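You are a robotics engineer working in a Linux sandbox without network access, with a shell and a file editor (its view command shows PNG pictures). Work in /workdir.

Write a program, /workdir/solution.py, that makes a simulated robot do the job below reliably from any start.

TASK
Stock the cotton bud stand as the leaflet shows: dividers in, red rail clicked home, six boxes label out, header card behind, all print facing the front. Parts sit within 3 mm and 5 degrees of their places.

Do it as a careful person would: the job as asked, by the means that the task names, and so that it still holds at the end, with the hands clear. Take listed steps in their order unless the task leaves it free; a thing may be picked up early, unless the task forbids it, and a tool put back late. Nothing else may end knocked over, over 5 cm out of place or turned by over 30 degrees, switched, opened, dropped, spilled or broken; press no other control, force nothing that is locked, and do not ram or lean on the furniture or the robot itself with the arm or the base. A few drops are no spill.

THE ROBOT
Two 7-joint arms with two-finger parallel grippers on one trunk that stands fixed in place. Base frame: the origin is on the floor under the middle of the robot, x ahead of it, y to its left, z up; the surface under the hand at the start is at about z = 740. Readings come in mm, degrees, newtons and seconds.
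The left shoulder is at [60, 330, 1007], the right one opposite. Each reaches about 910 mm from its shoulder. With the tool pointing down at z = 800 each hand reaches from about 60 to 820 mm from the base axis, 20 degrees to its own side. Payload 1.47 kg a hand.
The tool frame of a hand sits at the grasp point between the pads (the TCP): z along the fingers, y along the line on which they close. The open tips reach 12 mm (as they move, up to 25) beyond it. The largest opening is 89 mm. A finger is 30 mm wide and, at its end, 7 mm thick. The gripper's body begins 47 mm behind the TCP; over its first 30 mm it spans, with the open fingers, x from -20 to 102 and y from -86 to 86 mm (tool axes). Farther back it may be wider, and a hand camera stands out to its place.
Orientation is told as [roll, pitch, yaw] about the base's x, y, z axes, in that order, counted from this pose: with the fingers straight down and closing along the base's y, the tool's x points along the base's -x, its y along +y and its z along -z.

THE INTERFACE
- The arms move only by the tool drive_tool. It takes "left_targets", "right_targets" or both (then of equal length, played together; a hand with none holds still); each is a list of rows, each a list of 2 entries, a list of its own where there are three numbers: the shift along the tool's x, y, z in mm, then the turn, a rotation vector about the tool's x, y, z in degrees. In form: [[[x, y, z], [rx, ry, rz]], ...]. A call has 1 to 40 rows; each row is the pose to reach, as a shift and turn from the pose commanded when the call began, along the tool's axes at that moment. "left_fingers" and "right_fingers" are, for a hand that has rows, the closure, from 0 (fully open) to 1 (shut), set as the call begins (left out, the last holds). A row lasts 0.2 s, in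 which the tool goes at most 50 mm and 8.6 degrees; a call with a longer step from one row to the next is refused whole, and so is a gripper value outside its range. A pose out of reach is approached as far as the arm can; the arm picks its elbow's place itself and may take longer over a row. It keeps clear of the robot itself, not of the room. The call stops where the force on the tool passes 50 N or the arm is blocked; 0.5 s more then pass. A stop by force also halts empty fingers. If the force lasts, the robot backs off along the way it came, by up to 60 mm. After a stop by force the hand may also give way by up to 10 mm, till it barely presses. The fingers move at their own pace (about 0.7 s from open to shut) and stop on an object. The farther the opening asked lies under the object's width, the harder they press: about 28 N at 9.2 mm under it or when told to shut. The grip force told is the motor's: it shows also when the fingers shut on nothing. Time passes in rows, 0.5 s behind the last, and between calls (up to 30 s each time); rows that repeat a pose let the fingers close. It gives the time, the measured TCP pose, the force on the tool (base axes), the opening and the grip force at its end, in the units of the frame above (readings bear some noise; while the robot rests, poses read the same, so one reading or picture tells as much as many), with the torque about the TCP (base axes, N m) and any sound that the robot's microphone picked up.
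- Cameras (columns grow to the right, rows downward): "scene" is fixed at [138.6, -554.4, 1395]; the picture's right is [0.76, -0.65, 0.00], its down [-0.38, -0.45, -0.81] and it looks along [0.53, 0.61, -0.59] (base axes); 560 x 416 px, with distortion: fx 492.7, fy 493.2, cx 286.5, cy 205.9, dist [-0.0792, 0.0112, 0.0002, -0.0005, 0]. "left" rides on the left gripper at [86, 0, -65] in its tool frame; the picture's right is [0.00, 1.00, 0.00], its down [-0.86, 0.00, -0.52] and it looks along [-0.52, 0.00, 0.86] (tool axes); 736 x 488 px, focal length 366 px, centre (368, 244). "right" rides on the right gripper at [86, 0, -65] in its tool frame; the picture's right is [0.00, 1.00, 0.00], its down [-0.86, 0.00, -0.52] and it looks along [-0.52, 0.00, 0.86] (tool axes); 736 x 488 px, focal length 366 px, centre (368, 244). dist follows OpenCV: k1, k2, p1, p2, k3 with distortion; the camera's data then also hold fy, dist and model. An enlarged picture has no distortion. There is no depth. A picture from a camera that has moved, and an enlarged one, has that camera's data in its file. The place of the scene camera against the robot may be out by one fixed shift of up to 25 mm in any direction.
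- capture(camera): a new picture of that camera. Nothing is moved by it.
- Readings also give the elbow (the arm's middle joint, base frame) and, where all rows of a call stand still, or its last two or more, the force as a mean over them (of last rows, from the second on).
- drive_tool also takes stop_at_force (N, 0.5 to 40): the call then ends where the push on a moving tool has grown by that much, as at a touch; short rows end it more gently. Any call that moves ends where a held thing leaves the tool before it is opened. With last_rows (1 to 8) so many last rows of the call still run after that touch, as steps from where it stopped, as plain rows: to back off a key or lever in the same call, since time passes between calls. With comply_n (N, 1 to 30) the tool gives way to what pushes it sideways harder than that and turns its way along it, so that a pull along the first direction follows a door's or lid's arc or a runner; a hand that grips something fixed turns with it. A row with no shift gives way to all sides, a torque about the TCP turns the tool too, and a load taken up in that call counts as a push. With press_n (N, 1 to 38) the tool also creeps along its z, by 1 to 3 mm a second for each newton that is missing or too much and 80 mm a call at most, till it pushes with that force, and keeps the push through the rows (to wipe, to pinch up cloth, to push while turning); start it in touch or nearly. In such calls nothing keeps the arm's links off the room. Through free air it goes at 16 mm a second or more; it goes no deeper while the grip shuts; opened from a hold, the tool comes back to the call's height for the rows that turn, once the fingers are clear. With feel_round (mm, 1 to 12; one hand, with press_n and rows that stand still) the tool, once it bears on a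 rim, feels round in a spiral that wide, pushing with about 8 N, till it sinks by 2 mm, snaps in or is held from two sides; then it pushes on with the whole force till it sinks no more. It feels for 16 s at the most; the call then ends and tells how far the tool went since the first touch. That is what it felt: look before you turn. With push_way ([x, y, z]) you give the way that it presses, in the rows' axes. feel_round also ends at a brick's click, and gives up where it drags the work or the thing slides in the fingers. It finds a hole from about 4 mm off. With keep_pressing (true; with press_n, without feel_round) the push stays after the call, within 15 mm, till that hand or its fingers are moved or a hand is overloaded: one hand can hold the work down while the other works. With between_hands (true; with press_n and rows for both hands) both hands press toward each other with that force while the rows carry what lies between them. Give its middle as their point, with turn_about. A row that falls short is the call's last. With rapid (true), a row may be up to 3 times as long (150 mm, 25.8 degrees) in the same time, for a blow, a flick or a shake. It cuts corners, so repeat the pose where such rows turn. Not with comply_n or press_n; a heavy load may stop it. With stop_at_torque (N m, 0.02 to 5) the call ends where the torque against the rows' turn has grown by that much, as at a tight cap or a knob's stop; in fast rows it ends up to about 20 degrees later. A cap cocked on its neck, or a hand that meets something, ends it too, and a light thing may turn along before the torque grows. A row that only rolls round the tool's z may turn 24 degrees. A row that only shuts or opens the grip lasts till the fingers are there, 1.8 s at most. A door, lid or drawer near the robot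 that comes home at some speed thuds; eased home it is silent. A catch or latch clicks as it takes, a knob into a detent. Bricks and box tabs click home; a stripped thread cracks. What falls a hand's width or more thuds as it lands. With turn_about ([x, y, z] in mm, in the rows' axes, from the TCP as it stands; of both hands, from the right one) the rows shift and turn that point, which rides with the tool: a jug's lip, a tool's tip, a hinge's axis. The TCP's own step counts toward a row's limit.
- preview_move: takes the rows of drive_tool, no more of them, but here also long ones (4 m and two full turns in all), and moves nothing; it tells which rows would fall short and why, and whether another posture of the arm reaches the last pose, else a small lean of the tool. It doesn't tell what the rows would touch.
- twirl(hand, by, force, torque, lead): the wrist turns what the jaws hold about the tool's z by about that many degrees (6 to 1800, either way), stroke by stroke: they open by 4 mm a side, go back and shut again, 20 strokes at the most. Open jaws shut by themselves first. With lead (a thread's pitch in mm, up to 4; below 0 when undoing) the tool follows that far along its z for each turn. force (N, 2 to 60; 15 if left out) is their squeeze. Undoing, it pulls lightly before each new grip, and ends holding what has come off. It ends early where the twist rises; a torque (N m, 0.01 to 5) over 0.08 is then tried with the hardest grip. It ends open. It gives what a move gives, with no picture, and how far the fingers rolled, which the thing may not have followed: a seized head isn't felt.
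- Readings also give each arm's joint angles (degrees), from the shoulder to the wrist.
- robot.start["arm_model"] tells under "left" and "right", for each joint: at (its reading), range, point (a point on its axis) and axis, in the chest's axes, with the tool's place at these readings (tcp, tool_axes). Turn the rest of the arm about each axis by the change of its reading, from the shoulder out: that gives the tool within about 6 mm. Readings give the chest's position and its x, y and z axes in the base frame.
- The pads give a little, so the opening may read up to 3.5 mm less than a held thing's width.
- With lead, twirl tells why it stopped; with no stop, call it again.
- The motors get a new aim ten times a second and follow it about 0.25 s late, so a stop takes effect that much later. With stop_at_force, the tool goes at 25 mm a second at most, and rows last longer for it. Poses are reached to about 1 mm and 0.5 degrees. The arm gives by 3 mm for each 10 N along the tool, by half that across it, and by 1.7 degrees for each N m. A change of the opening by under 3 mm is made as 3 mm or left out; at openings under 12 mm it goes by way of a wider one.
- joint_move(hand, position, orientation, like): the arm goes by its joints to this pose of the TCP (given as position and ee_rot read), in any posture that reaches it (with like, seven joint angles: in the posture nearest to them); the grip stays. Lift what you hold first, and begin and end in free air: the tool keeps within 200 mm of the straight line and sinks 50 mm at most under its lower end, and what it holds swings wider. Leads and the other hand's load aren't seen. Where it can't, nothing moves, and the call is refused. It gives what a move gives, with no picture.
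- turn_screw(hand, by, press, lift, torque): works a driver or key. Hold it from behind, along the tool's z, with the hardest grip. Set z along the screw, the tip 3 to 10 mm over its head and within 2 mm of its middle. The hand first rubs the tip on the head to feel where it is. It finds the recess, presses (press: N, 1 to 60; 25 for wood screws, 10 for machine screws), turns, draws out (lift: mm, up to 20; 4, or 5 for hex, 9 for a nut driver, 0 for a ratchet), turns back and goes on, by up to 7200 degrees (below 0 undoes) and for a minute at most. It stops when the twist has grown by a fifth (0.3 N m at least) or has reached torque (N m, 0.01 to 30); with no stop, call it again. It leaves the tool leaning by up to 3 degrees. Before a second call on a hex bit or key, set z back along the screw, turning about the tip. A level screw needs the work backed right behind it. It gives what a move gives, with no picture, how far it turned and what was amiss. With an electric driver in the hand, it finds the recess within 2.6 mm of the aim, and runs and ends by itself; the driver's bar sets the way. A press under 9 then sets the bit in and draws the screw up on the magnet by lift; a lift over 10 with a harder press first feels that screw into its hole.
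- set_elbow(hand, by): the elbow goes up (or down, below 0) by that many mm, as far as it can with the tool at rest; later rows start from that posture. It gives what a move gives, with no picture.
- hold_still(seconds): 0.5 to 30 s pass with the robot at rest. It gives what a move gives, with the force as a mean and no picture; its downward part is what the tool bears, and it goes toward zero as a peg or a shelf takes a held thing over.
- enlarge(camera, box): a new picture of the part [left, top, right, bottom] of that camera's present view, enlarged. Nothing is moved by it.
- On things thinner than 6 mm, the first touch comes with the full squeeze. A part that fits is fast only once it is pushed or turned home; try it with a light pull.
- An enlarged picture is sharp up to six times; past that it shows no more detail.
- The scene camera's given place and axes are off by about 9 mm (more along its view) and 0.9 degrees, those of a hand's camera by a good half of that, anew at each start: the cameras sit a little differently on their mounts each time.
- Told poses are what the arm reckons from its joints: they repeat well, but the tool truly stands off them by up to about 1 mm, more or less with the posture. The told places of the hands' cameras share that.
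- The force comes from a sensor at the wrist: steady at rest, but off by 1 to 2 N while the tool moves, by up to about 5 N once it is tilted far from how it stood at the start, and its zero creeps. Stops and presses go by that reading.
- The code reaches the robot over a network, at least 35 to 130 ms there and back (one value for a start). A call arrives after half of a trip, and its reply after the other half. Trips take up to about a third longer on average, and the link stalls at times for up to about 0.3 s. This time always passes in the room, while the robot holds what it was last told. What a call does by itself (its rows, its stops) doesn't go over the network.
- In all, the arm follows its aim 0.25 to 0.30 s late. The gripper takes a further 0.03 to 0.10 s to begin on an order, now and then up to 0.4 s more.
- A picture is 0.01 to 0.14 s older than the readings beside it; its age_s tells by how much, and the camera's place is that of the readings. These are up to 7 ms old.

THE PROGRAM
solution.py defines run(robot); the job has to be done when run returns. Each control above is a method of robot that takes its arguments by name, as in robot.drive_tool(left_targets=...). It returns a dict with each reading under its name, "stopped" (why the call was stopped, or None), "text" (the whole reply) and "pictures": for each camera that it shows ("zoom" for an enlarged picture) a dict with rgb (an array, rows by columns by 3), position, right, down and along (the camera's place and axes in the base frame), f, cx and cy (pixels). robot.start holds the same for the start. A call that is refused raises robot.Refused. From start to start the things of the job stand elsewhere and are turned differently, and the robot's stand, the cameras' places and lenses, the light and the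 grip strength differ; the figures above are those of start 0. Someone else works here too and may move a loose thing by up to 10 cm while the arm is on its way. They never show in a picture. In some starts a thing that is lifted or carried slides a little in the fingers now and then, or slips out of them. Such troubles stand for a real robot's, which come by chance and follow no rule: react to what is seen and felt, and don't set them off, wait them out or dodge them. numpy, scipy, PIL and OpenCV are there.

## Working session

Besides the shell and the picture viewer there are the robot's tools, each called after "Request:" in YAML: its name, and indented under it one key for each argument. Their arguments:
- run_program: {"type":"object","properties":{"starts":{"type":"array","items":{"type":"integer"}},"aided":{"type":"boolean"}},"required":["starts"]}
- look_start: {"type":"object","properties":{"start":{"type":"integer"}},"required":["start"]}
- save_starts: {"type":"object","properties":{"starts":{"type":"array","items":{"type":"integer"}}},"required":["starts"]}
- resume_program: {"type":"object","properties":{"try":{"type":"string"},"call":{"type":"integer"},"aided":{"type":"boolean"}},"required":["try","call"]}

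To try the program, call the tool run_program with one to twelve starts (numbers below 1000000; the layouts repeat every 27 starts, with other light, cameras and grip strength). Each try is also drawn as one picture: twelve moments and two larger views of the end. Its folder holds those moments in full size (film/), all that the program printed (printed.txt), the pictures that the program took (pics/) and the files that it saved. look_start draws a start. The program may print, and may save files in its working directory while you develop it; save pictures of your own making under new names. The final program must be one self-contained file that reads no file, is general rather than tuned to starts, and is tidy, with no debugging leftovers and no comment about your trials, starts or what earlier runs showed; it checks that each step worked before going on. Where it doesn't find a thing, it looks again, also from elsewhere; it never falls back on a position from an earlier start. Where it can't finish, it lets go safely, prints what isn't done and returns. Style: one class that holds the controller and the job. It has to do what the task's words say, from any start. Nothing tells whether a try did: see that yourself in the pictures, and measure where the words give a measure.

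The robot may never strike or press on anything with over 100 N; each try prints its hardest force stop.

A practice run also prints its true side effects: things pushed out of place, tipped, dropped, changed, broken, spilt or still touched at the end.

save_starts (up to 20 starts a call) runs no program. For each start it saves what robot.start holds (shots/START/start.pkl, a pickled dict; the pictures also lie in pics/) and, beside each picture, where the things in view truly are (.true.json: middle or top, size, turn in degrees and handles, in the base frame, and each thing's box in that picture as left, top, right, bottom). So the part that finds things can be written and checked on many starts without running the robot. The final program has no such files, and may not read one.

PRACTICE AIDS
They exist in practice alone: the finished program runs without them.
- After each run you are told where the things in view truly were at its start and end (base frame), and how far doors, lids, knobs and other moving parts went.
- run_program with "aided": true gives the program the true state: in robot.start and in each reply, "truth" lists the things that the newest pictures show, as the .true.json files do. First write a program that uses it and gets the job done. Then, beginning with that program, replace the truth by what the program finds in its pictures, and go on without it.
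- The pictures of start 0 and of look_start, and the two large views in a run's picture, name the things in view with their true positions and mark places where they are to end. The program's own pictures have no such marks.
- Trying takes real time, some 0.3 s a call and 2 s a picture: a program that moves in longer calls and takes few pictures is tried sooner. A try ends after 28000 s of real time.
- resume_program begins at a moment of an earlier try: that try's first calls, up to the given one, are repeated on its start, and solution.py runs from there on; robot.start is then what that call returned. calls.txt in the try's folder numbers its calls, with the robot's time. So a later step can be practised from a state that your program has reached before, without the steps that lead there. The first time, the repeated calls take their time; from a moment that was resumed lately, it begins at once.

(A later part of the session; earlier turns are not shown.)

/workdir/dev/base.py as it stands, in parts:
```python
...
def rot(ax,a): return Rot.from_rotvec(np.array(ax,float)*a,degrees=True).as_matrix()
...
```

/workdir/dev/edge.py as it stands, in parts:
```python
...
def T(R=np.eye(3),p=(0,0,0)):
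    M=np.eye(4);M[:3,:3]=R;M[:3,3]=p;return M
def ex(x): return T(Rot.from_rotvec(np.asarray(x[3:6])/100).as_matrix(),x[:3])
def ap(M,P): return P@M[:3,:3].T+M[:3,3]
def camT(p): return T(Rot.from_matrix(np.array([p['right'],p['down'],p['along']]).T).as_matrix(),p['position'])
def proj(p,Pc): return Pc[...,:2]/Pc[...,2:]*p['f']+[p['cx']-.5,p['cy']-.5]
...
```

```bash
cd /workdir; ls; cat dev/base.py; cat dev/edge.py
```

```text
dev
lay.png
lay.py
m.png
m2.png
m3.png
pics
runs
shots
solution.py
start0
t.py
tab.py
import numpy as np, cv2, pickle
from scipy.spatial.transform import Rotation as Rot
np.set_printoptions(precision=2,suppress=True,linewidth=200)
R0=np.diag([-1.,1,-1])
def rpy(r): return Rot.from_euler('xyz',r,degrees=True).as_matrix()@R0
def torpy(R): return Rot.from_matrix(R@R0).as_euler('xyz',degrees=True)
def rot(ax,a): return Rot.from_rotvec(np.array(ax,float)*a,degrees=True).as_matrix()
def rotm(a,t):
    K=np.array([[0,-a[2],a[1]],[a[2],0,-a[0]],[-a[1],a[0],0]]);return np.eye(3)+np.sin(t)*K+(1-np.cos(t))*K@K
class Arm:
    def __init__(s,m,chest=(0,0,1007)):
        s.q0=np.radians(m['at']);s.P=np.array(m['point'])+chest;s.A=np.array(m['axis']);s.A/=np.linalg.norm(s.A,axis=1)[:,None]
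        s.tcp=np.array(m['tcp'])+chest;s.R=np.array(m['tool_axes']).T;s.rng=np.radians(m['range'])
    def fk(s,q):
        R=np.eye(3);t=np.zeros(3);P=[];A=[]
        for i in range(7):
            P.append(R@s.P[i]+t);A.append(R@s.A[i])
            r=rotm(s.A[i],q[i]-s.q0[i]);t=t+R@(s.P[i]-r@s.P[i]);R=R@r
        return R@s.tcp+t,R@s.R,np.array(P),np.array(A)
    def ik(s,p,R,q=None):
        if q is None:
            az=np.arctan2(p[1]-s.P[0][1],p[0]-60)*s.A[0][2]
            best=None
            for j7 in (-120,0,120):
                r=s.ik(p,R,np.array([az,.3,0,1.6,0,1.2,np.radians(j7)]))
                if best is None or r[1]+abs(r[0][2])*.01<best[1]+abs(best[0][2])*.01: best=r
            return best
        for it in range(100):
            pp,RR,P,A=s.fk(q)
            e=np.r_[(p-pp)/300,Rot.from_matrix(R@RR.T).as_rotvec()]
            if np.linalg.norm(e)<1e-4: break
            J=np.vstack([np.cross(A,pp-P).T/300,A.T])
            dq=J.T@np.linalg.solve(J@J.T+1e-3*np.eye(6),e)
            q=np.clip(q+dq*min(1,.3/np.abs(dq).max()),s.rng[:,0]+.03,s.rng[:,1]-.03)
        return q,np.linalg.norm(e)*300
class B:
    def __init__(s,robot):
        s.r=robot; s.last=robot.start; s.n=0
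        s.cmd={h:s.meas(h) for h in('left','right')}
        s.arm={h:Arm(robot.start['arm_model'][h]) for h in s.cmd} if 'arm_model' in robot.start else None
    def meas(s,h): return np.array(s.last[h+'_position']),rpy(s.last[h+'_ee_rot'])
    def rep(s,tag,h):
        print(tag,h,s.last['time_s'],s.last[h+'_position'],s.last[h+'_ee_rot'],s.last['stopped'],'q',s.last[h+'_joint angles'],'F',s.last[h+'_wrist_force'],s.last[h+'_ft_torque'],'w',s.last[h+'_grip_width'],s.last[h+'_grip_force'],[l for l in s.last['text'].split('\n') if not l.startswith(('left','right','chest','time'))])
    def go(s,h,p,R,fing=None,step=45,astep=8,hold=0,**kw):
        p0,Q=s.cmd[h]; p=np.array(p,float)
        d=Q.T@(p-p0); w=Rot.from_matrix(Q.T@R).as_rotvec(degrees=True)
        n=int(max(1,np.ceil(np.linalg.norm(d)/step),np.ceil(np.linalg.norm(w)/astep)))
        rows=[[list(d*k/n),list(w*k/n)] for k in range(1,n+1)]
        rows+=[rows[-1]]*hold
        a={h+'_targets':rows}
        if fing is not None: a[h+'_fingers']=fing
        s.last=s.r.drive_tool(**a,**kw)
        s.cmd[h]=(p,R)
        m=s.meas(h)
        s.rep('go %s'%p.round(1),h)
        if s.last['stopped'] or np.linalg.norm(m[0]-p)>4: s.cmd[h]=m
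        return s.last
    def jm(s,h,p,R):
        q,e=s.arm[h].ik(np.array(p,float),R)
        print('ik',np.degrees(q),e)
        s.last=s.r.joint_move(hand=h,position=[float(x) for x in p],orientation=list(torpy(R)),like=list(np.degrees(q)))
        s.cmd[h]=(np.array(p,float),R); s.rep('jm',h)
    def still(s,t=.5):
        s.last=s.r.hold_still(seconds=t)
    def snap(s,name,h):
        s.still(); s.rep('  still',h)
        r=s.r.capture(camera=h); return s.save(name,r,h,h)
    def zoom(s,name,h,box):
        r=s.r.enlarge(camera=h,box=box); return s.save(name,r,'zoom',h)
    def save(s,name,r,cam,h):
        pic=r['pictures'][cam]
        cv2.imwrite(name+'.png',pic['rgb'][:,:,::-1])
        pickle.dump({'pic':pic,'hand':h,'truth':r.get('truth'),'r':{k:v for k,v in s.last.items() if k!='pictures'}},open(name+'.pkl','wb'))
        return pic
def lookat(target,dist,az,el,flip=False):
    """tool pose whose camera looks at target along azimuth az, el below the horizon"""
    a,e=np.radians([az,el]);al=np.array([np.cos(a)*np.cos(e),np.sin(a)*np.cos(e),-np.sin(e)])
    ri=np.array([-np.sin(a),np.cos(a),0])*(-1 if flip else 1);dn=np.cross(al,ri)
    C=np.array([ri,dn,al]).T;Ct=np.array([[0,1,0],[-.8563,0,-.5165],[-.5165,0,.8563]]).T
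    R=C@Ct.T;R=Rot.from_matrix(R).as_matrix()
    return np.array(target)-al*dist-R@np.array([86,0,-65]),R
import numpy as np,cv2,pickle
from scipy.spatial.transform import Rotation as Rot
from scipy import ndimage as ndi
def T(R=np.eye(3),p=(0,0,0)):
    M=np.eye(4);M[:3,:3]=R;M[:3,3]=p;return M
def ex(x): return T(Rot.from_rotvec(np.asarray(x[3:6])/100).as_matrix(),x[:3])
def ap(M,P): return P@M[:3,:3].T+M[:3,3]
def camT(p): return T(Rot.from_matrix(np.array([p['right'],p['down'],p['along']]).T).as_matrix(),p['position'])
def proj(p,Pc): return Pc[...,:2]/Pc[...,2:]*p['f']+[p['cx']-.5,p['cy']-.5]
def hidden(P,o,boxes,eps=.15):
    hid=np.zeros(len(P),bool);d=o-P;d=np.where(np.abs(d)<1e-9,1e-9,d)
    for lo,hi in boxes:
        a=(np.array(lo)+eps-P)/d;b=(np.array(hi)-eps-P)/d
        t0=np.minimum(a,b).max(1);t1=np.maximum(a,b).min(1)
        hid|=(t0<t1)&(t1>0)&(t0<1)
    return hid
def search(g,uv,n,pol,rng):
    s=np.arange(-rng-1,rng+1.01,.5);t=np.stack([-n[:,1],n[:,0]],1)
    prof=0
    for k in(-1.5,0,1.5):
        q=uv[:,None]+n[:,None]*s[None,:,None]+t[:,None]*k
        prof=prof+cv2.remap(g,q[...,0].astype('f4'),q[...,1].astype('f4'),cv2.INTER_CUBIC,borderMode=cv2.BORDER_REPLICATE)/3
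    d=ndi.gaussian_filter1d(prof,1.2,axis=1,order=1)*2
    d=np.where(pol[:,None]==0,np.abs(d),-d*pol[:,None])
    i=np.argmax((d*np.exp(-.5*(s/(rng*1.2))**2))[:,2:-2],1)+2;r=np.arange(len(i))
    for _ in range(2): i=np.clip(i+(d[r,i+1]>d[r,i])-(d[r,i-1]>d[r,i]).astype(int),1,len(s)-2)
    a,b,c=d[r,i-1],d[r,i],d[r,i+1]
    ok=(b>=a)&(b>=c)
    return s[i]+.25*(a-c)/np.minimum(a-2*b+c,-1e-6)*ok,b*ok
```

```bash
cd /workdir; cat dev/fitstand.py; cat lay.py; cat tab.py; cat dev/mont.py; ls runs; ls runs/007_start0 runs/009_start0
```

```text
import sys,glob;sys.path.insert(0,'dev')
from edge import *
from base import rpy,rot
from scipy.optimize import least_squares
from scipy.sparse import lil_matrix
np.set_printoptions(precision=2,suppress=True,linewidth=200)
D=dict(hl=174.5,il=170.5,yf=-80.5,g0=-73.5,g1=-66,h1=20,h2=65,w1=35,w2=80,ys=-2,s0=54.5,s1=60,ye=62,c0=68.5,c1=74,cl=101,yb=80.5,r10=-19,r11=-16.5,rh=5,r20=-1,r21=2,r30=49,r31=52,rh2=5,rh3=5,hlip=20)
FIX=['yf','w2']
def model(d):
    g=type('o',(),d);E=[]
    X,Y,Z=np.eye(3)
    def e(a,b,n): E.append((a,b,n))
    for s in(1,-1):
        for x,k in((g.s0,1),(g.s1,-1)):
            e([s*x,g.g1+1,g.h1],[s*x,g.ys-2,g.h1],X*s*k);e([s*x,g.ys+2,g.h2],[s*x,g.ye-1,g.h2],X*s*k);e([s*x,g.ys,g.h1+3],[s*x,g.ys,g.h2-3],X*s*k)
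        e([s*(g.s0+1.5),g.ye,g.h2],[s*(g.s1-1.5),g.ye,g.h2],-Y)
        e([s*g.cl,g.c0+1.5,g.h2],[s*g.cl,g.c1-1.5,g.h2],-X*s)
        e([s*(g.s1+1),g.g1,g.h1],[s*(g.il-2),g.g1,g.h1],-Y)
        for x,k in((g.hl,1),(g.il,-1)):
            e([s*x,g.yf+1,g.w1],[s*x,g.ys-3,g.w1],X*s*k);e([s*x,g.ys+1,g.w2],[s*x,g.yb-1,g.w2],X*s*k)
        e([s*(g.il+1),g.yf,g.w1],[s*(g.hl-1),g.yf,g.w1],-Y);e([s*(g.il+1),g.yb,g.w2],[s*(g.hl-1),g.yb,g.w2],Y)
    e([-g.s0+1,g.g1,g.h1],[g.s0-1,g.g1,g.h1],-Y)
    e([-g.il+2,g.g0,g.hlip],[g.il-2,g.g0,g.hlip],Y);e([-g.il+2,g.yf,g.hlip],[g.il-2,g.yf,g.hlip],-Y)
    e([-g.cl+1,g.c0,g.h2],[g.cl-1,g.c0,g.h2],Y);e([-g.cl+1,g.c1,g.h2],[g.cl-1,g.c1,g.h2],-Y)
    e([-g.il+2,g.yb,g.h2],[g.il-2,g.yb,g.h2],Y)
    for a,b in((-160,-70),(-45,45),(70,160)):
        for y0,y1,z in((g.r10,g.r11,g.h1+g.rh),(g.r20,g.r21,g.h2+g.rh2),(g.r30,g.r31,g.h2+g.rh3)):
            e([a,y0,z],[b,y0,z],-Y);e([a,y1,z],[b,y1,z],Y)
    boxes=[([-g.hl,g.yf,0],[g.hl,g.yb,min(g.h1,g.hlip)]),([-g.hl,g.ys,0],[g.hl,g.yb,g.h2]),([-g.il,g.r20,0],[g.il,g.r21,g.h2+g.rh2])]
    for s in(1,-1):
        a,b=sorted([s*g.il,s*g.hl]);boxes+=[([a,g.yf,0],[b,g.ys,g.w1]),([a,g.ys,0],[b,g.yb,g.w2])]
    return np.array(E,float),boxes
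if __name__=='__main__':
    V=[pickle.load(open(f,'rb')) for f in sorted(glob.glob(sys.argv[1]))]
    S0=T(rot([0,0,1],-93),[636,111,740])
    keys=[k for k in D if k not in FIX]
    E,_=model(D);L=np.linalg.norm(E[:,1]-E[:,0],axis=1);idx=np.concatenate([np.full(max(2,int(l/5)),i) for i,l in enumerate(L)]);tt=np.concatenate([np.linspace(0,1,max(2,int(l/5))) for l in L])
    def pts(d):
        E,b=model(d);return E[idx,0]+(E[idx,1]-E[idx,0])*tt[:,None],E,b
    for v in V:
        v['g']=v['pic']['rgb'].astype('f4').mean(2);v['C']=camT(v['pic'])
        m=np.zeros((488,736),'u1');cv2.fillPoly(m,[np.array([[70,488],[175,336],[215,336],[236,412],[205,488]]),np.array([[666,488],[570,336],[525,336],[505,412],[535,488]])],1);v['m']=m
    x=np.r_[[D[k] for k in keys],np.zeros(6),np.zeros(3),np.zeros(6*len(V))];nk=len(keys)
    def unpack(x):
        d=dict(D);d.update(zip(keys,x[:nk]));S=S0@ex([x[nk+6],x[nk+7],0,0,0,x[nk+8]])
        return d,[np.linalg.inv(v['C']@ex(x[nk:nk+6])@ex(x[nk+9+6*i:nk+15+6*i]))@S for i,v in enumerate(V)]
    for it,rng in enumerate([14,12,9,7,5,4,3,2.5,2,2]):
        d,Ms=unpack(x);P,E,bx=pts(d);obs=[]
        for v,M in zip(V,Ms):
            p=v['pic'];uv=proj(p,ap(M,P));dr=(E[idx,1]-E[idx,0]);dr/=np.linalg.norm(dr,axis=1)[:,None]
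            t=proj(p,ap(M,P+dr*.1))-uv;t/=np.linalg.norm(t,axis=1)[:,None];n=np.stack([-t[:,1],t[:,0]],1)
            pol=np.sign(((proj(p,ap(M,P+E[idx,2]*.1))-uv)*n).sum(1))
            ok=(uv>5).all(1)&(uv<[730,482]).all(1)&(ap(M,P)[:,2]>20)&~hidden(P,np.linalg.inv(M)[:3,3],bx)
            ok[ok]&=v['m'][uv[ok,1].astype(int),uv[ok,0].astype(int)]==0
            if it<3: ok&=idx<len(E)-18
            j=np.flatnonzero(ok);s,w=search(v['g'],uv[j],n[j],pol[j],rng);k=w>3;j=j[k]
            obs.append((j,uv[j]+n[j]*s[k,None],n[j],np.minimum(w[k],20)/20))
        def res(x):
            d,Ms=unpack(x);P,_,_=pts(d)
            r=[((proj(v['pic'],ap(M,P[j]))-q)*n).sum(1)*w for v,M,(j,q,n,w) in zip(V,Ms,obs)]
            return np.concatenate(r+[(x[:nk]-[D[k] for k in keys])*.05,(x[nk+9:].reshape(-1,6)*[.6,.6,.6,3,3,3]).ravel(),[(d['hl']-174.5)*1]])
        for _ in range(4):
            r0=res(x);J=np.array([(res(x+np.eye(len(x))[i]*.01)-r0)/.01 for i in range(len(x))]).T
            w=1/(1+(r0/(rng/6))**2);w[-(nk+6*len(V)+1):]=1
            x=x-np.linalg.solve(J.T@(J*w[:,None])+1e-6*np.eye(len(x)),J.T@(w*r0))
        print(rng,np.median(np.abs(r0)))
    d,Ms=unpack(x);print({k:round(float(v),2) for k,v in d.items()});print('handeye',x[nk:nk+6],'stand',x[nk+6:nk+9]);print(x[nk+9:].reshape(-1,6))
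    pickle.dump((d,Ms,x[nk:nk+6]),open('dev/standfit.pkl','wb'))
import json,pickle,numpy as np,cv2
def truth(s):
    T={}
    for c in ['scene','left','right']:
        for t in json.load(open(f'shots/{s}/pics/000_{c}.true.json'))['things']:
            T[(t['name'],tuple(t['centre']))]=t
    return list(T.values())
if __name__=='__main__':
    ims=[]
    for s in range(30):
        d=pickle.load(open(f'shots/{s}/start.pkl','rb'))
        im=np.full((200,400,3),255,np.uint8)
        f=lambda x,y:(int(200-y*0.28),int(200-(x-280)*0.28))
        for t in truth(s):
            c=np.array(t['centre'][:2]);a=np.radians(t['yaw']);u=np.array([np.cos(a),np.sin(a)]);v=np.array([-u[1],u[0]])
            P=[f(*(c+i*u*t['size'][0]/2+j*v*t['size'][1]/2)) for i,j in[(1,1),(1,-1),(-1,-1),(-1,1)]]
            cv2.polylines(im,[np.array(P)],True,(0,0,0) if 'box' not in t['name'] else (255,0,0))
            if 'box' in t['name'] or 'header' in t['name'] or 'rail'==t['name'][-4:] or 'bud stand' in t['name'] or 'lane' in t['name']: cv2.line(im,f(*c),f(*(c-v*40)),(0,0,255))
        for h in ['left','right']: cv2.circle(im,f(*d[h+'_position'][:2]),4,(0,150,0))
        cv2.putText(im,str(s),(3,15),0,.5,(0,0,0)); cv2.rectangle(im,(0,0),(399,199),(128,128,128))
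        ims.append(im)
    cv2.imwrite('lay.png',np.vstack([np.hstack(ims[i:i+5]) for i in range(0,30,5)]))
    import collections
    R=collections.defaultdict(list)
    for s in range(40):
        for t in truth(s):
            R[t['name']].append(t['centre']+[t['yaw']]+t['size'])
    for k,v in R.items():
        v=np.array(v);print(k,len(v),v.min(0),v.max(0))
    for s in range(40):
        d=pickle.load(open(f'shots/{s}/start.pkl','rb'))
        print(s,d['left_position'],d['left_joint angles'],d['right_position'],d['right_joint angles'],d['pictures']['scene']['position'],d['pictures']['scene']['f'])
import json,pickle,sys,glob
for s in range(int(sys.argv[1]),int(sys.argv[2])):
    d=pickle.load(open(f'shots/{s}/start.pkl','rb'))
    T={}
    for c in ['scene','left','right']:
        for t in json.load(open(f'shots/{s}/pics/000_{c}.true.json'))['things']:
            T[(t['name'],tuple(t['centre']))]=t
    print('==',s,'L',d['left_position'],d['left_ee_rot'],'R',d['right_position'],d['right_ee_rot'],'cam',d['pictures']['scene']['position'],d['pictures']['scene']['rgb'].shape,d['pictures']['left']['rgb'].shape,d['pictures']['left']['f'], d['chest position'])
    for k,t in sorted(T.items()):
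        print('   ',t['name'],t['centre'],t['size'],t['yaw'],t['tilt'],t['foot_top_z'])
import sys,cv2,numpy as np
# usage: mont.py out cols scale rot files...
out,cols,sc,rot=sys.argv[1],int(sys.argv[2]),float(sys.argv[3]),int(sys.argv[4])
ims=[]
for f in sys.argv[5:]:
    im=cv2.imread(f)
    if rot: im=im[::-1,::-1].copy()
    im=cv2.resize(im,None,fx=sc,fy=sc,interpolation=cv2.INTER_AREA if sc<1 else cv2.INTER_CUBIC)
    cv2.putText(im,'/'.join(f.split('/')[-1:])[:-4],(3,14),0,.5,(0,255,255))
    ims.append(im)
H=max(i.shape[0] for i in ims);W=max(i.shape[1] for i in ims)
ims=[cv2.copyMakeBorder(i,0,H-i.shape[0],0,W-i.shape[1],0) for i in ims]
while len(ims)%cols: ims.append(np.zeros_like(ims[0]))
cv2.imwrite(out,np.vstack([np.hstack(ims[i:i+cols]) for i in range(0,len(ims),cols)]))
002_start1
004_start0
005_start0
006_start0
007_start0
008_start0
009_start0
010_start1
010_start2
010_start3
010_start4
010_start5
010_start6
010_start7
010_start8
runs/007_start0:
b0.pkl
b0.png
b1.pkl
b1.png
b2.pkl
b2.png
b3.pkl
b3.png
b4.pkl
b4.png
b5.pkl
b5.png
calls.txt
d0.pkl
d0.png
d1.pkl
d1.png
d2.pkl
d2.png
d3.pkl
d3.png
d4.pkl
d4.png
d5.pkl
d5.png
film
film.png
pics
printed.txt
solution.py

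runs/009_start0:
c0.pkl
c0.png
c12.pkl
c12.png
c6.pkl
c6.png
calls.txt
e0.pkl
e0.png
e12.pkl
e12.png
e6.pkl
e6.png
film
film.png
h0.pkl
h0.png
h1.pkl
h1.png
h2.pkl
h2.png
pics
printed.txt
solution.py
```

View /workdir/start0/pics/000_scene.png

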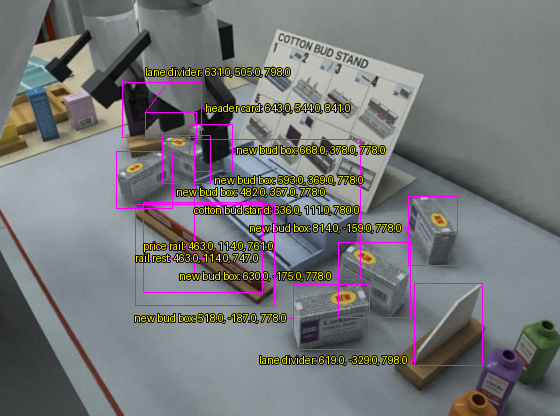

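```bash
cd /workdir; python dev/mont.py m.png 3 0.7 0 runs/007_start0/b?.png; python dev/mont.py m2.png 3 0.7 0 runs/007_start0/d?.png; ls runs/004_start0 runs/005_start0 runs/006_start0; python tab.py 0 2
```

```text
runs/004_start0:
a0.pkl
a0.png
a1.pkl
a1.png
calls.txt
film
film.png
pics
printed.txt
solution.py
z0.pkl
z0.png
z1.pkl
z1.png
z2.pkl
z2.png
z3.pkl
z3.png
zs.pkl
zs.png

runs/005_start0:
a1.pkl
a1.png
calls.txt
film
film.png
pics
printed.txt
s0.pkl
s0.png
s1.pkl
s1.png
s2.pkl
s2.png
s3.pkl
s3.png
solution.py
z00.pkl
z00.png
z01.pkl
z01.png
z02.pkl
z02.png
z03.pkl
z03.png
z10.pkl
z10.png
z11.pkl
z11.png
z12.pkl
z12.png
z13.pkl
z13.png

runs/006_start0:
calls.txt
f000.pkl
f000.png
f025.pkl
f025.png
f050.pkl
f050.png
f075.pkl
f075.png
f095.pkl
f095.png
f100.pkl
f100.png
film
film.png
pics
printed.txt
pushed.pkl
pushed.png
r0.pkl
r0.png
s00.pkl
s00.png
s01.pkl
s01.png
s02.pkl
s02.png
s03.pkl
s03.png
s04.pkl
s04.png
s05.pkl
s05.png
s06.pkl
s06.png
s07.pkl
s07.png
s08.pkl
s08.png
s09.pkl
s09.png
s10.pkl
s10.png
s11.pkl
s11.png
s12.pkl
s12.png
s13.pkl
s13.png
s14.pkl
s14.png
solution.py
== 0 L [417.2, 199.2, 1031.8] [0.0, 0.0, 0.0] R [384.2, -77.4, 1099.1] [0.0, 0.0, 0.0] cam [ 138.6 -554.4 1395. ] (416, 560, 3) (488, 736, 3) 366.3 [0.0, -0.2, 1006.9]
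    cotton bud stand [636.0, 111.0, 780.0] [349.0, 161.0, 80.0] -93.0 0 [740.0, 820.0]
    header card [643.0, 544.0, 841.0] [200.0, 4.0, 190.0] -17.0 1 [746.0, 936.0]
    lane divider [619.0, -329.0, 798.0] [127.0, 4.0, 105.0] -3.0 0 [746.0, 851.0]
    lane divider [631.0, 505.0, 798.0] [127.0, 4.0, 105.0] -17.0 0 [746.0, 851.0]
    new bud box [482.0, 357.0, 778.0] [107.0, 43.0, 76.0] -167.0 0 [740.0, 816.0]
    new bud box [518.0, -187.0, 778.0] [107.0, 43.0, 76.0] -27.0 0 [740.0, 816.0]
    new bud box [593.0, 369.0, 778.0] [107.0, 43.0, 76.0] 103.0 0 [740.0, 816.0]
    new bud box [630.0, -175.0, 778.0] [107.0, 43.0, 76.0] 98.0 0 [740.0, 816.0]
    new bud box [668.0, 378.0, 778.0] [107.0, 43.0, 76.0] -84.0 0 [740.0, 816.0]
    new bud box [814.0, -159.0, 778.0] [107.0, 43.0, 76.0] -120.0 0 [740.0, 816.0]
    price rail [463.0, 114.0, 761.0] [338.0, 6.0, 32.0] -82.0 0 [745.0, 777.0]
    rail rest [463.0, 114.0, 747.0] [360.0, 40.0, 14.0] -82.0 0 [740.0, 754.0]
== 1 L [339.0, 617.5, 1109.4] [0.0, 0.0, 0.0] R [445.8, -124.2, 1049.2] [0.0, 0.0, 0.0] cam [ 128.2  520.9 1719.1] (416, 560, 3) (488, 736, 3) 366.3 [0.0, 0.1, 1007.0]
    cotton bud stand [671.0, 46.0, 780.0] [349.0, 161.0, 80.0] -84.0 0 [740.0, 820.0]
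    header card [700.0, 500.0, 841.0] [200.0, 4.0, 190.0] 21.0 1 [746.0, 936.0]
    lane divider [589.0, -339.0, 798.0] [127.0, 4.0, 105.0] -13.0 0 [746.0, 851.0]
    lane divider [714.0, 462.0, 798.0] [127.0, 4.0, 105.0] 21.0 0 [746.0, 851.0]
    large wash carton [400.0, 728.0, 807.0] [44.0, 44.0, 135.0] -96.0 0 [740.0, 875.0]
    new bud box [435.0, 305.0, 778.0] [107.0, 43.0, 76.0] -82.0 0 [740.0, 816.0]
    new bud box [441.0, -208.0, 778.0] [107.0, 43.0, 76.0] 80.0 0 [740.0, 816.0]
    new bud box [515.0, 301.0, 778.0] [107.0, 43.0, 76.0] 92.0 0 [740.0, 816.0]
    new bud box [627.0, -224.0, 778.0] [107.0, 43.0, 76.0] -86.0 0 [740.0, 816.0]
    new bud box [640.0, 325.0, 778.0] [107.0, 43.0, 76.0] -79.0 0 [740.0, 816.0]
    new bud box [735.0, -262.0, 778.0] [107.0, 43.0, 76.0] -59.0 0 [740.0, 816.0]
    price card [290.0, 730.0, 776.0] [70.0, 3.0, 62.0] 180.0 0 [745.0, 807.0]
    price card rest [290.0, 730.0, 751.0] [90.0, 40.0, 22.0] -180.0 0 [740.0, 762.0]
    price rail [465.0, 49.0, 761.0] [338.0, 6.0, 32.0] -75.0 0 [745.0, 777.0]
    rail rest [465.0, 49.0, 747.0] [360.0, 40.0, 14.0] -75.0 0 [740.0, 754.0]
    small cream carton [500.0, 730.0, 785.0] [66.0, 40.0, 90.0] -177.0 0 [740.0, 830.0]
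```

View /workdir/m.png

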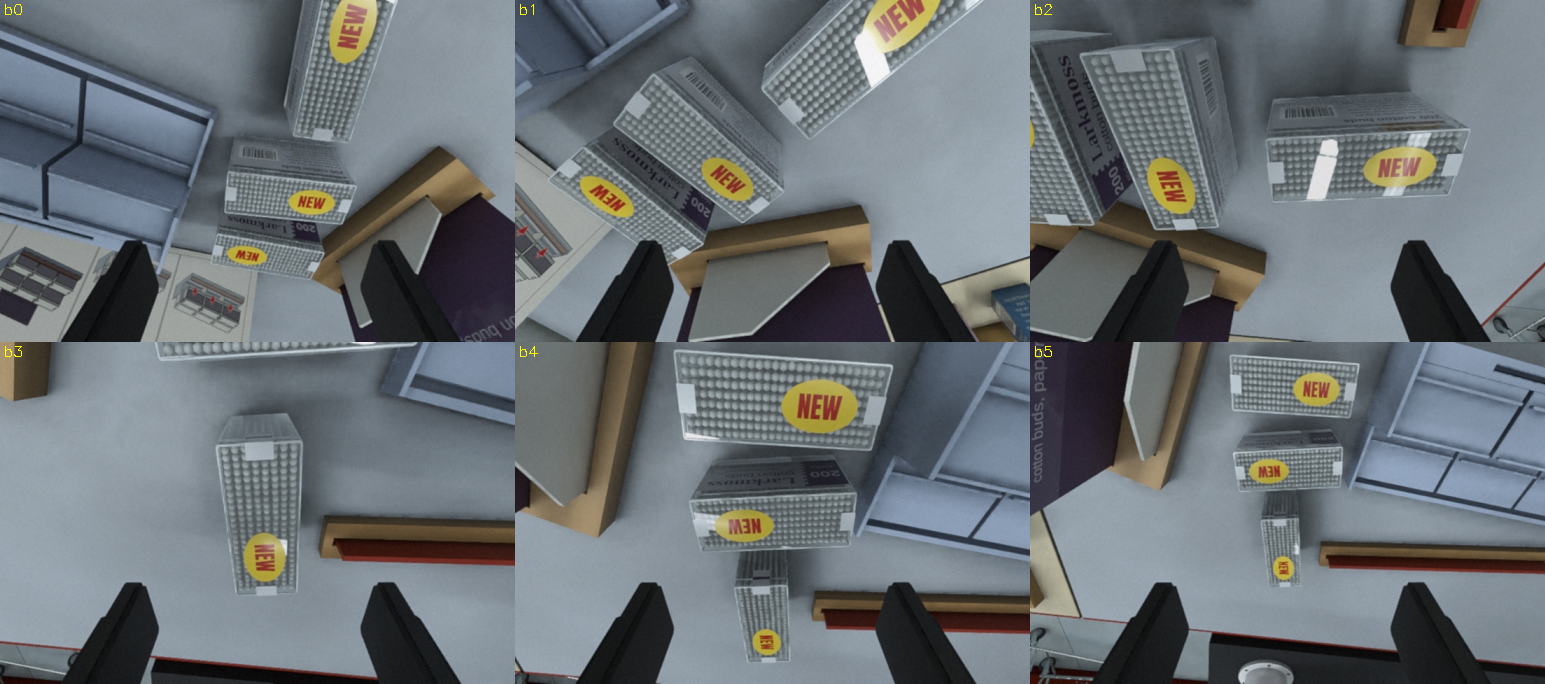

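View /workdir/m2.png

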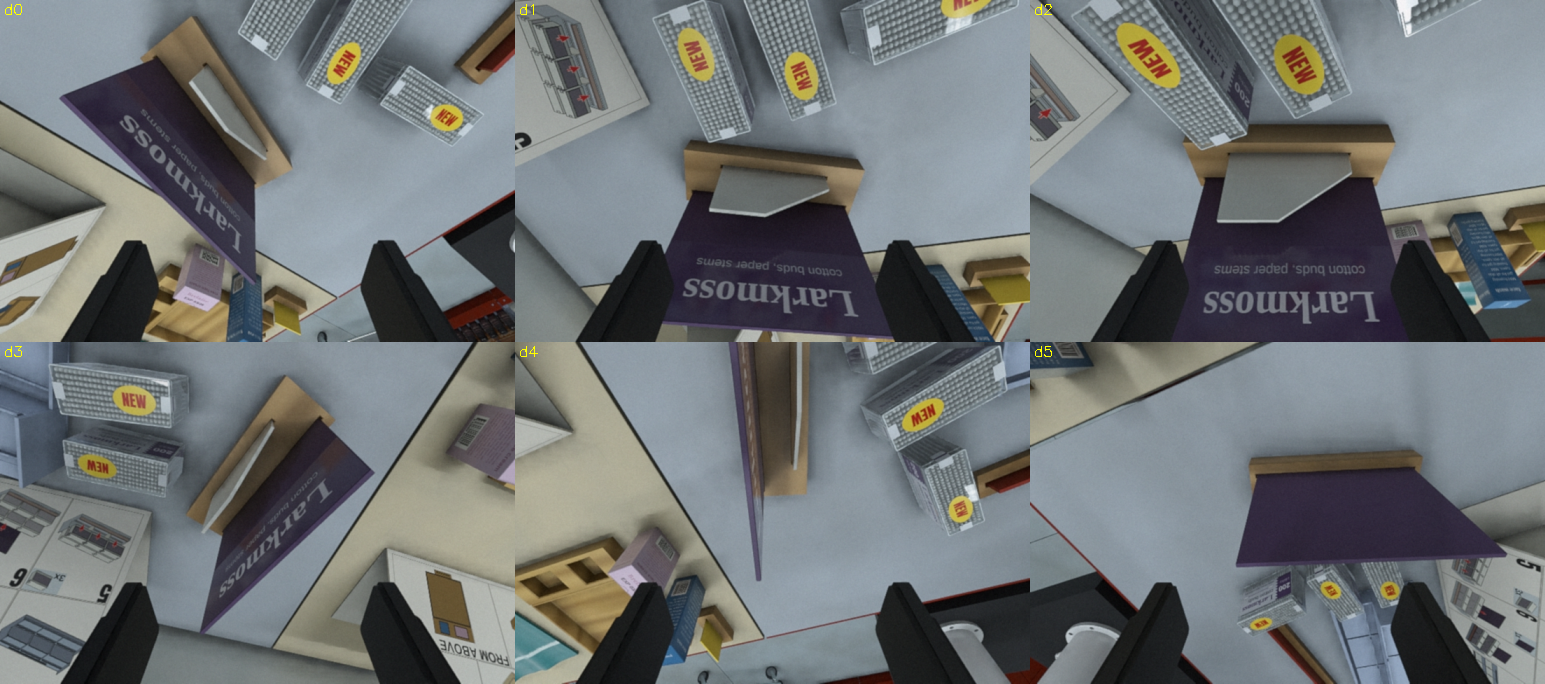

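View /workdir/lay.png

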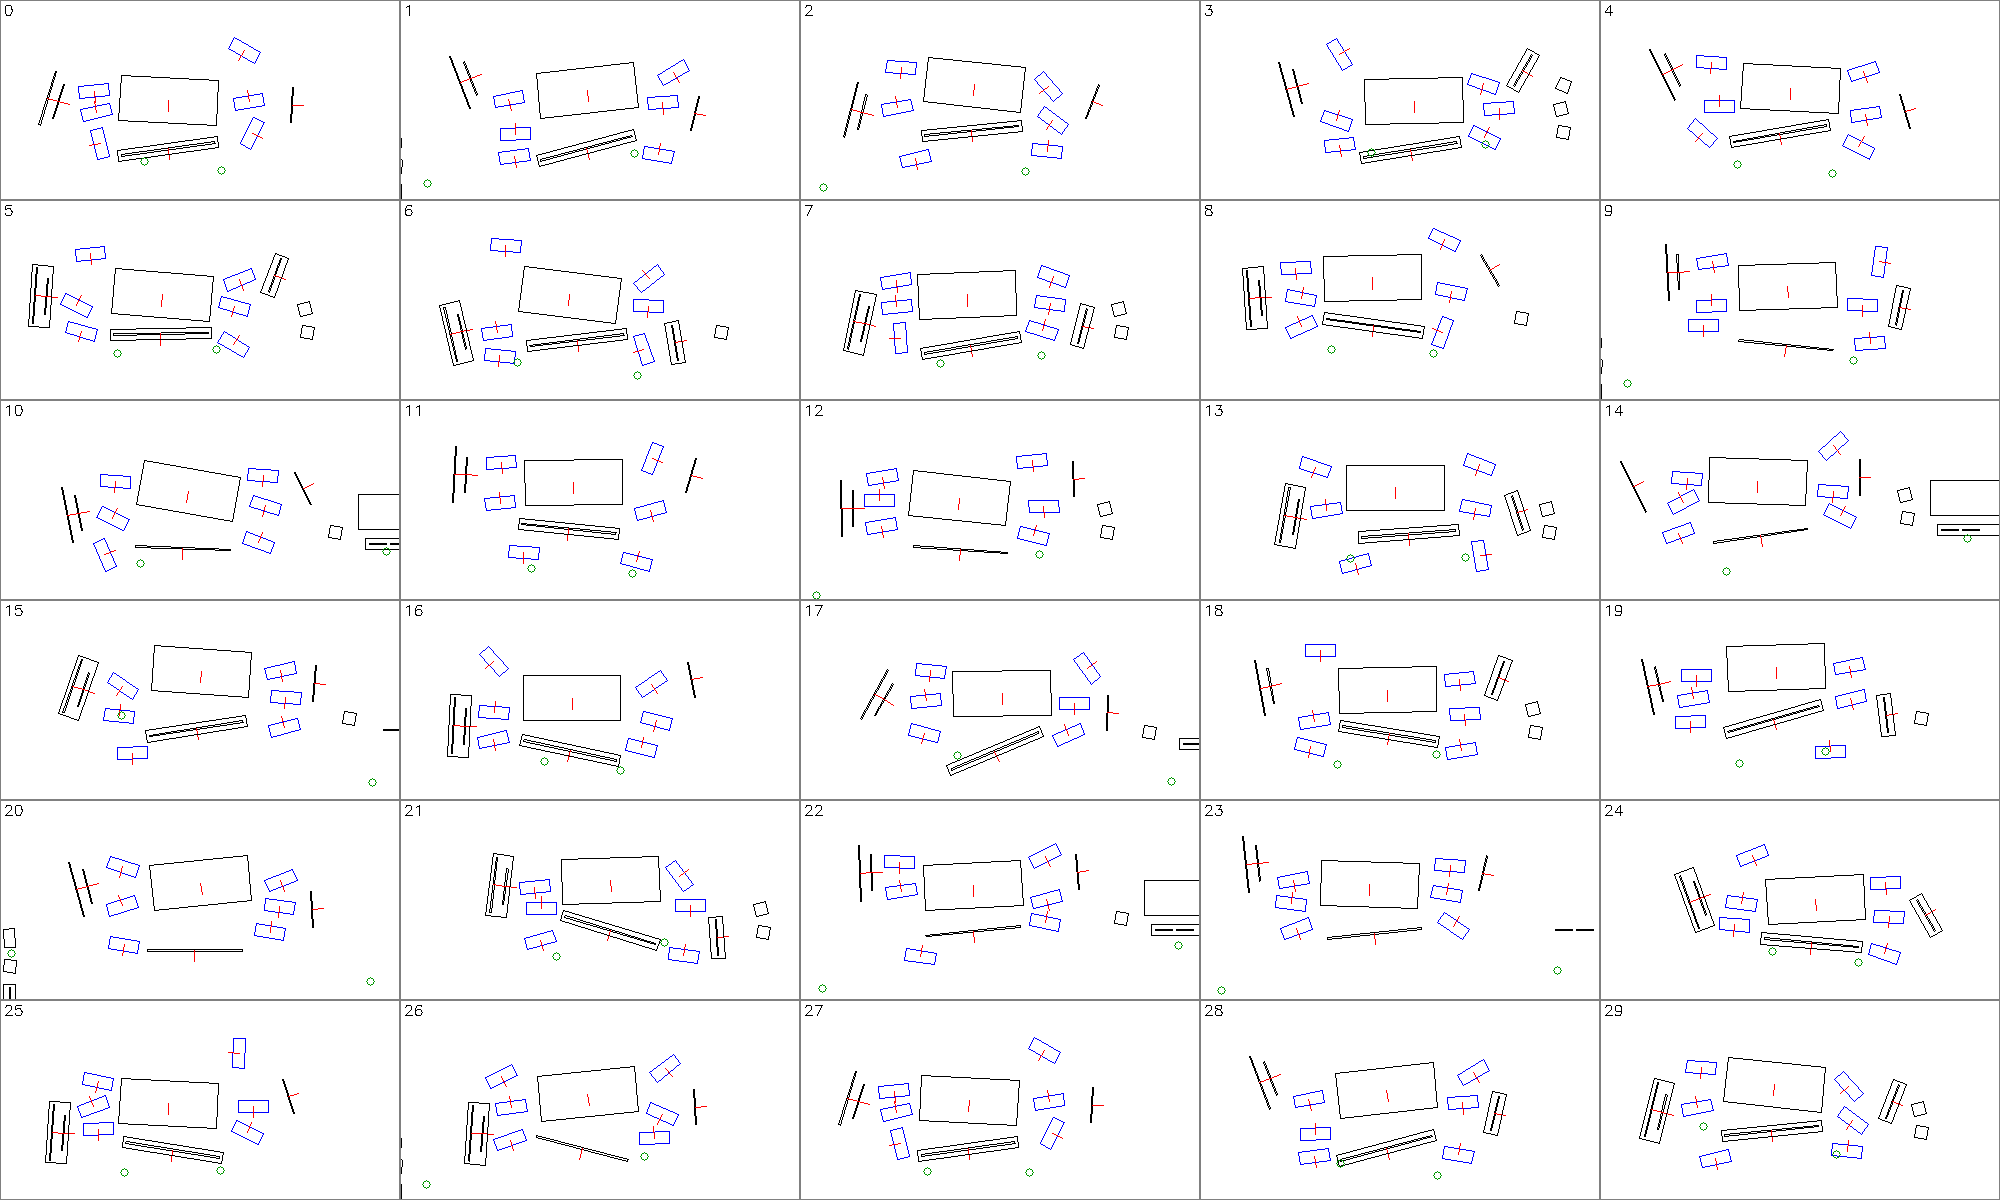

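```bash
cd /workdir
cat > t.py <<'E'
import sys,glob;sys.path.insert(0,'dev')
from edge import *
from base import rot
HE=ex([-0.43,-3.92,1.31,0.41,-0.27,0.27])
def ortho(v,M,xs,ys,s=5):
    p=v['pic'];C=camT(p)@HE
    X,Y=np.meshgrid(np.arange(xs[0],xs[1],1/s),np.arange(ys[1],ys[0],-1/s))
    uv=proj(p,ap(np.linalg.inv(C)@M,np.stack([X,Y,0*X],-1))).astype('f4')
    im=cv2.remap(p['rgb'],uv[...,0],uv[...,1],cv2.INTER_CUBIC)[:,:,::-1].copy()
    for x in range(int(np.ceil(xs[0]/10))*10,xs[1],10): cv2.line(im,(int((x-xs[0])*s),0),(int((x-xs[0])*s),12 if x else 30),(0,0,255))
    for y in range(int(np.ceil(ys[0]/10))*10,ys[1],10): cv2.line(im,(0,int((ys[1]-y)*s)),(12 if y else 30,int((ys[1]-y)*s)),(0,0,255))
    return im
L=lambda n:pickle.load(open(f'runs/007_start0/{n}.pkl','rb'))
B=[T(rot([0,0,1],a),[x,y,816]) for x,y,a in[(482,357,-167),(593,369,103),(668,378,-84)]]
ims=[ortho(L(n),B[i],(-65,65),(-32,32)) for n,i in[('b2',0),('b3',0),('b4',1),('b4',2),('b1',1),('d2',1)]]
cv2.imwrite('m.png',np.vstack([np.hstack(ims[i:i+2]) for i in(0,2,4)]))
D=T(rot([0,0,1],-17),[631,505,740])@T(rot([1,0,0],90),[0,-2,0])
cv2.imwrite('m2.png',np.hstack([ortho(L(n),D,(-80,80),(0,125),4) for n in('d1','d2')]))
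E
python t.py
```

```text
(no output)
```

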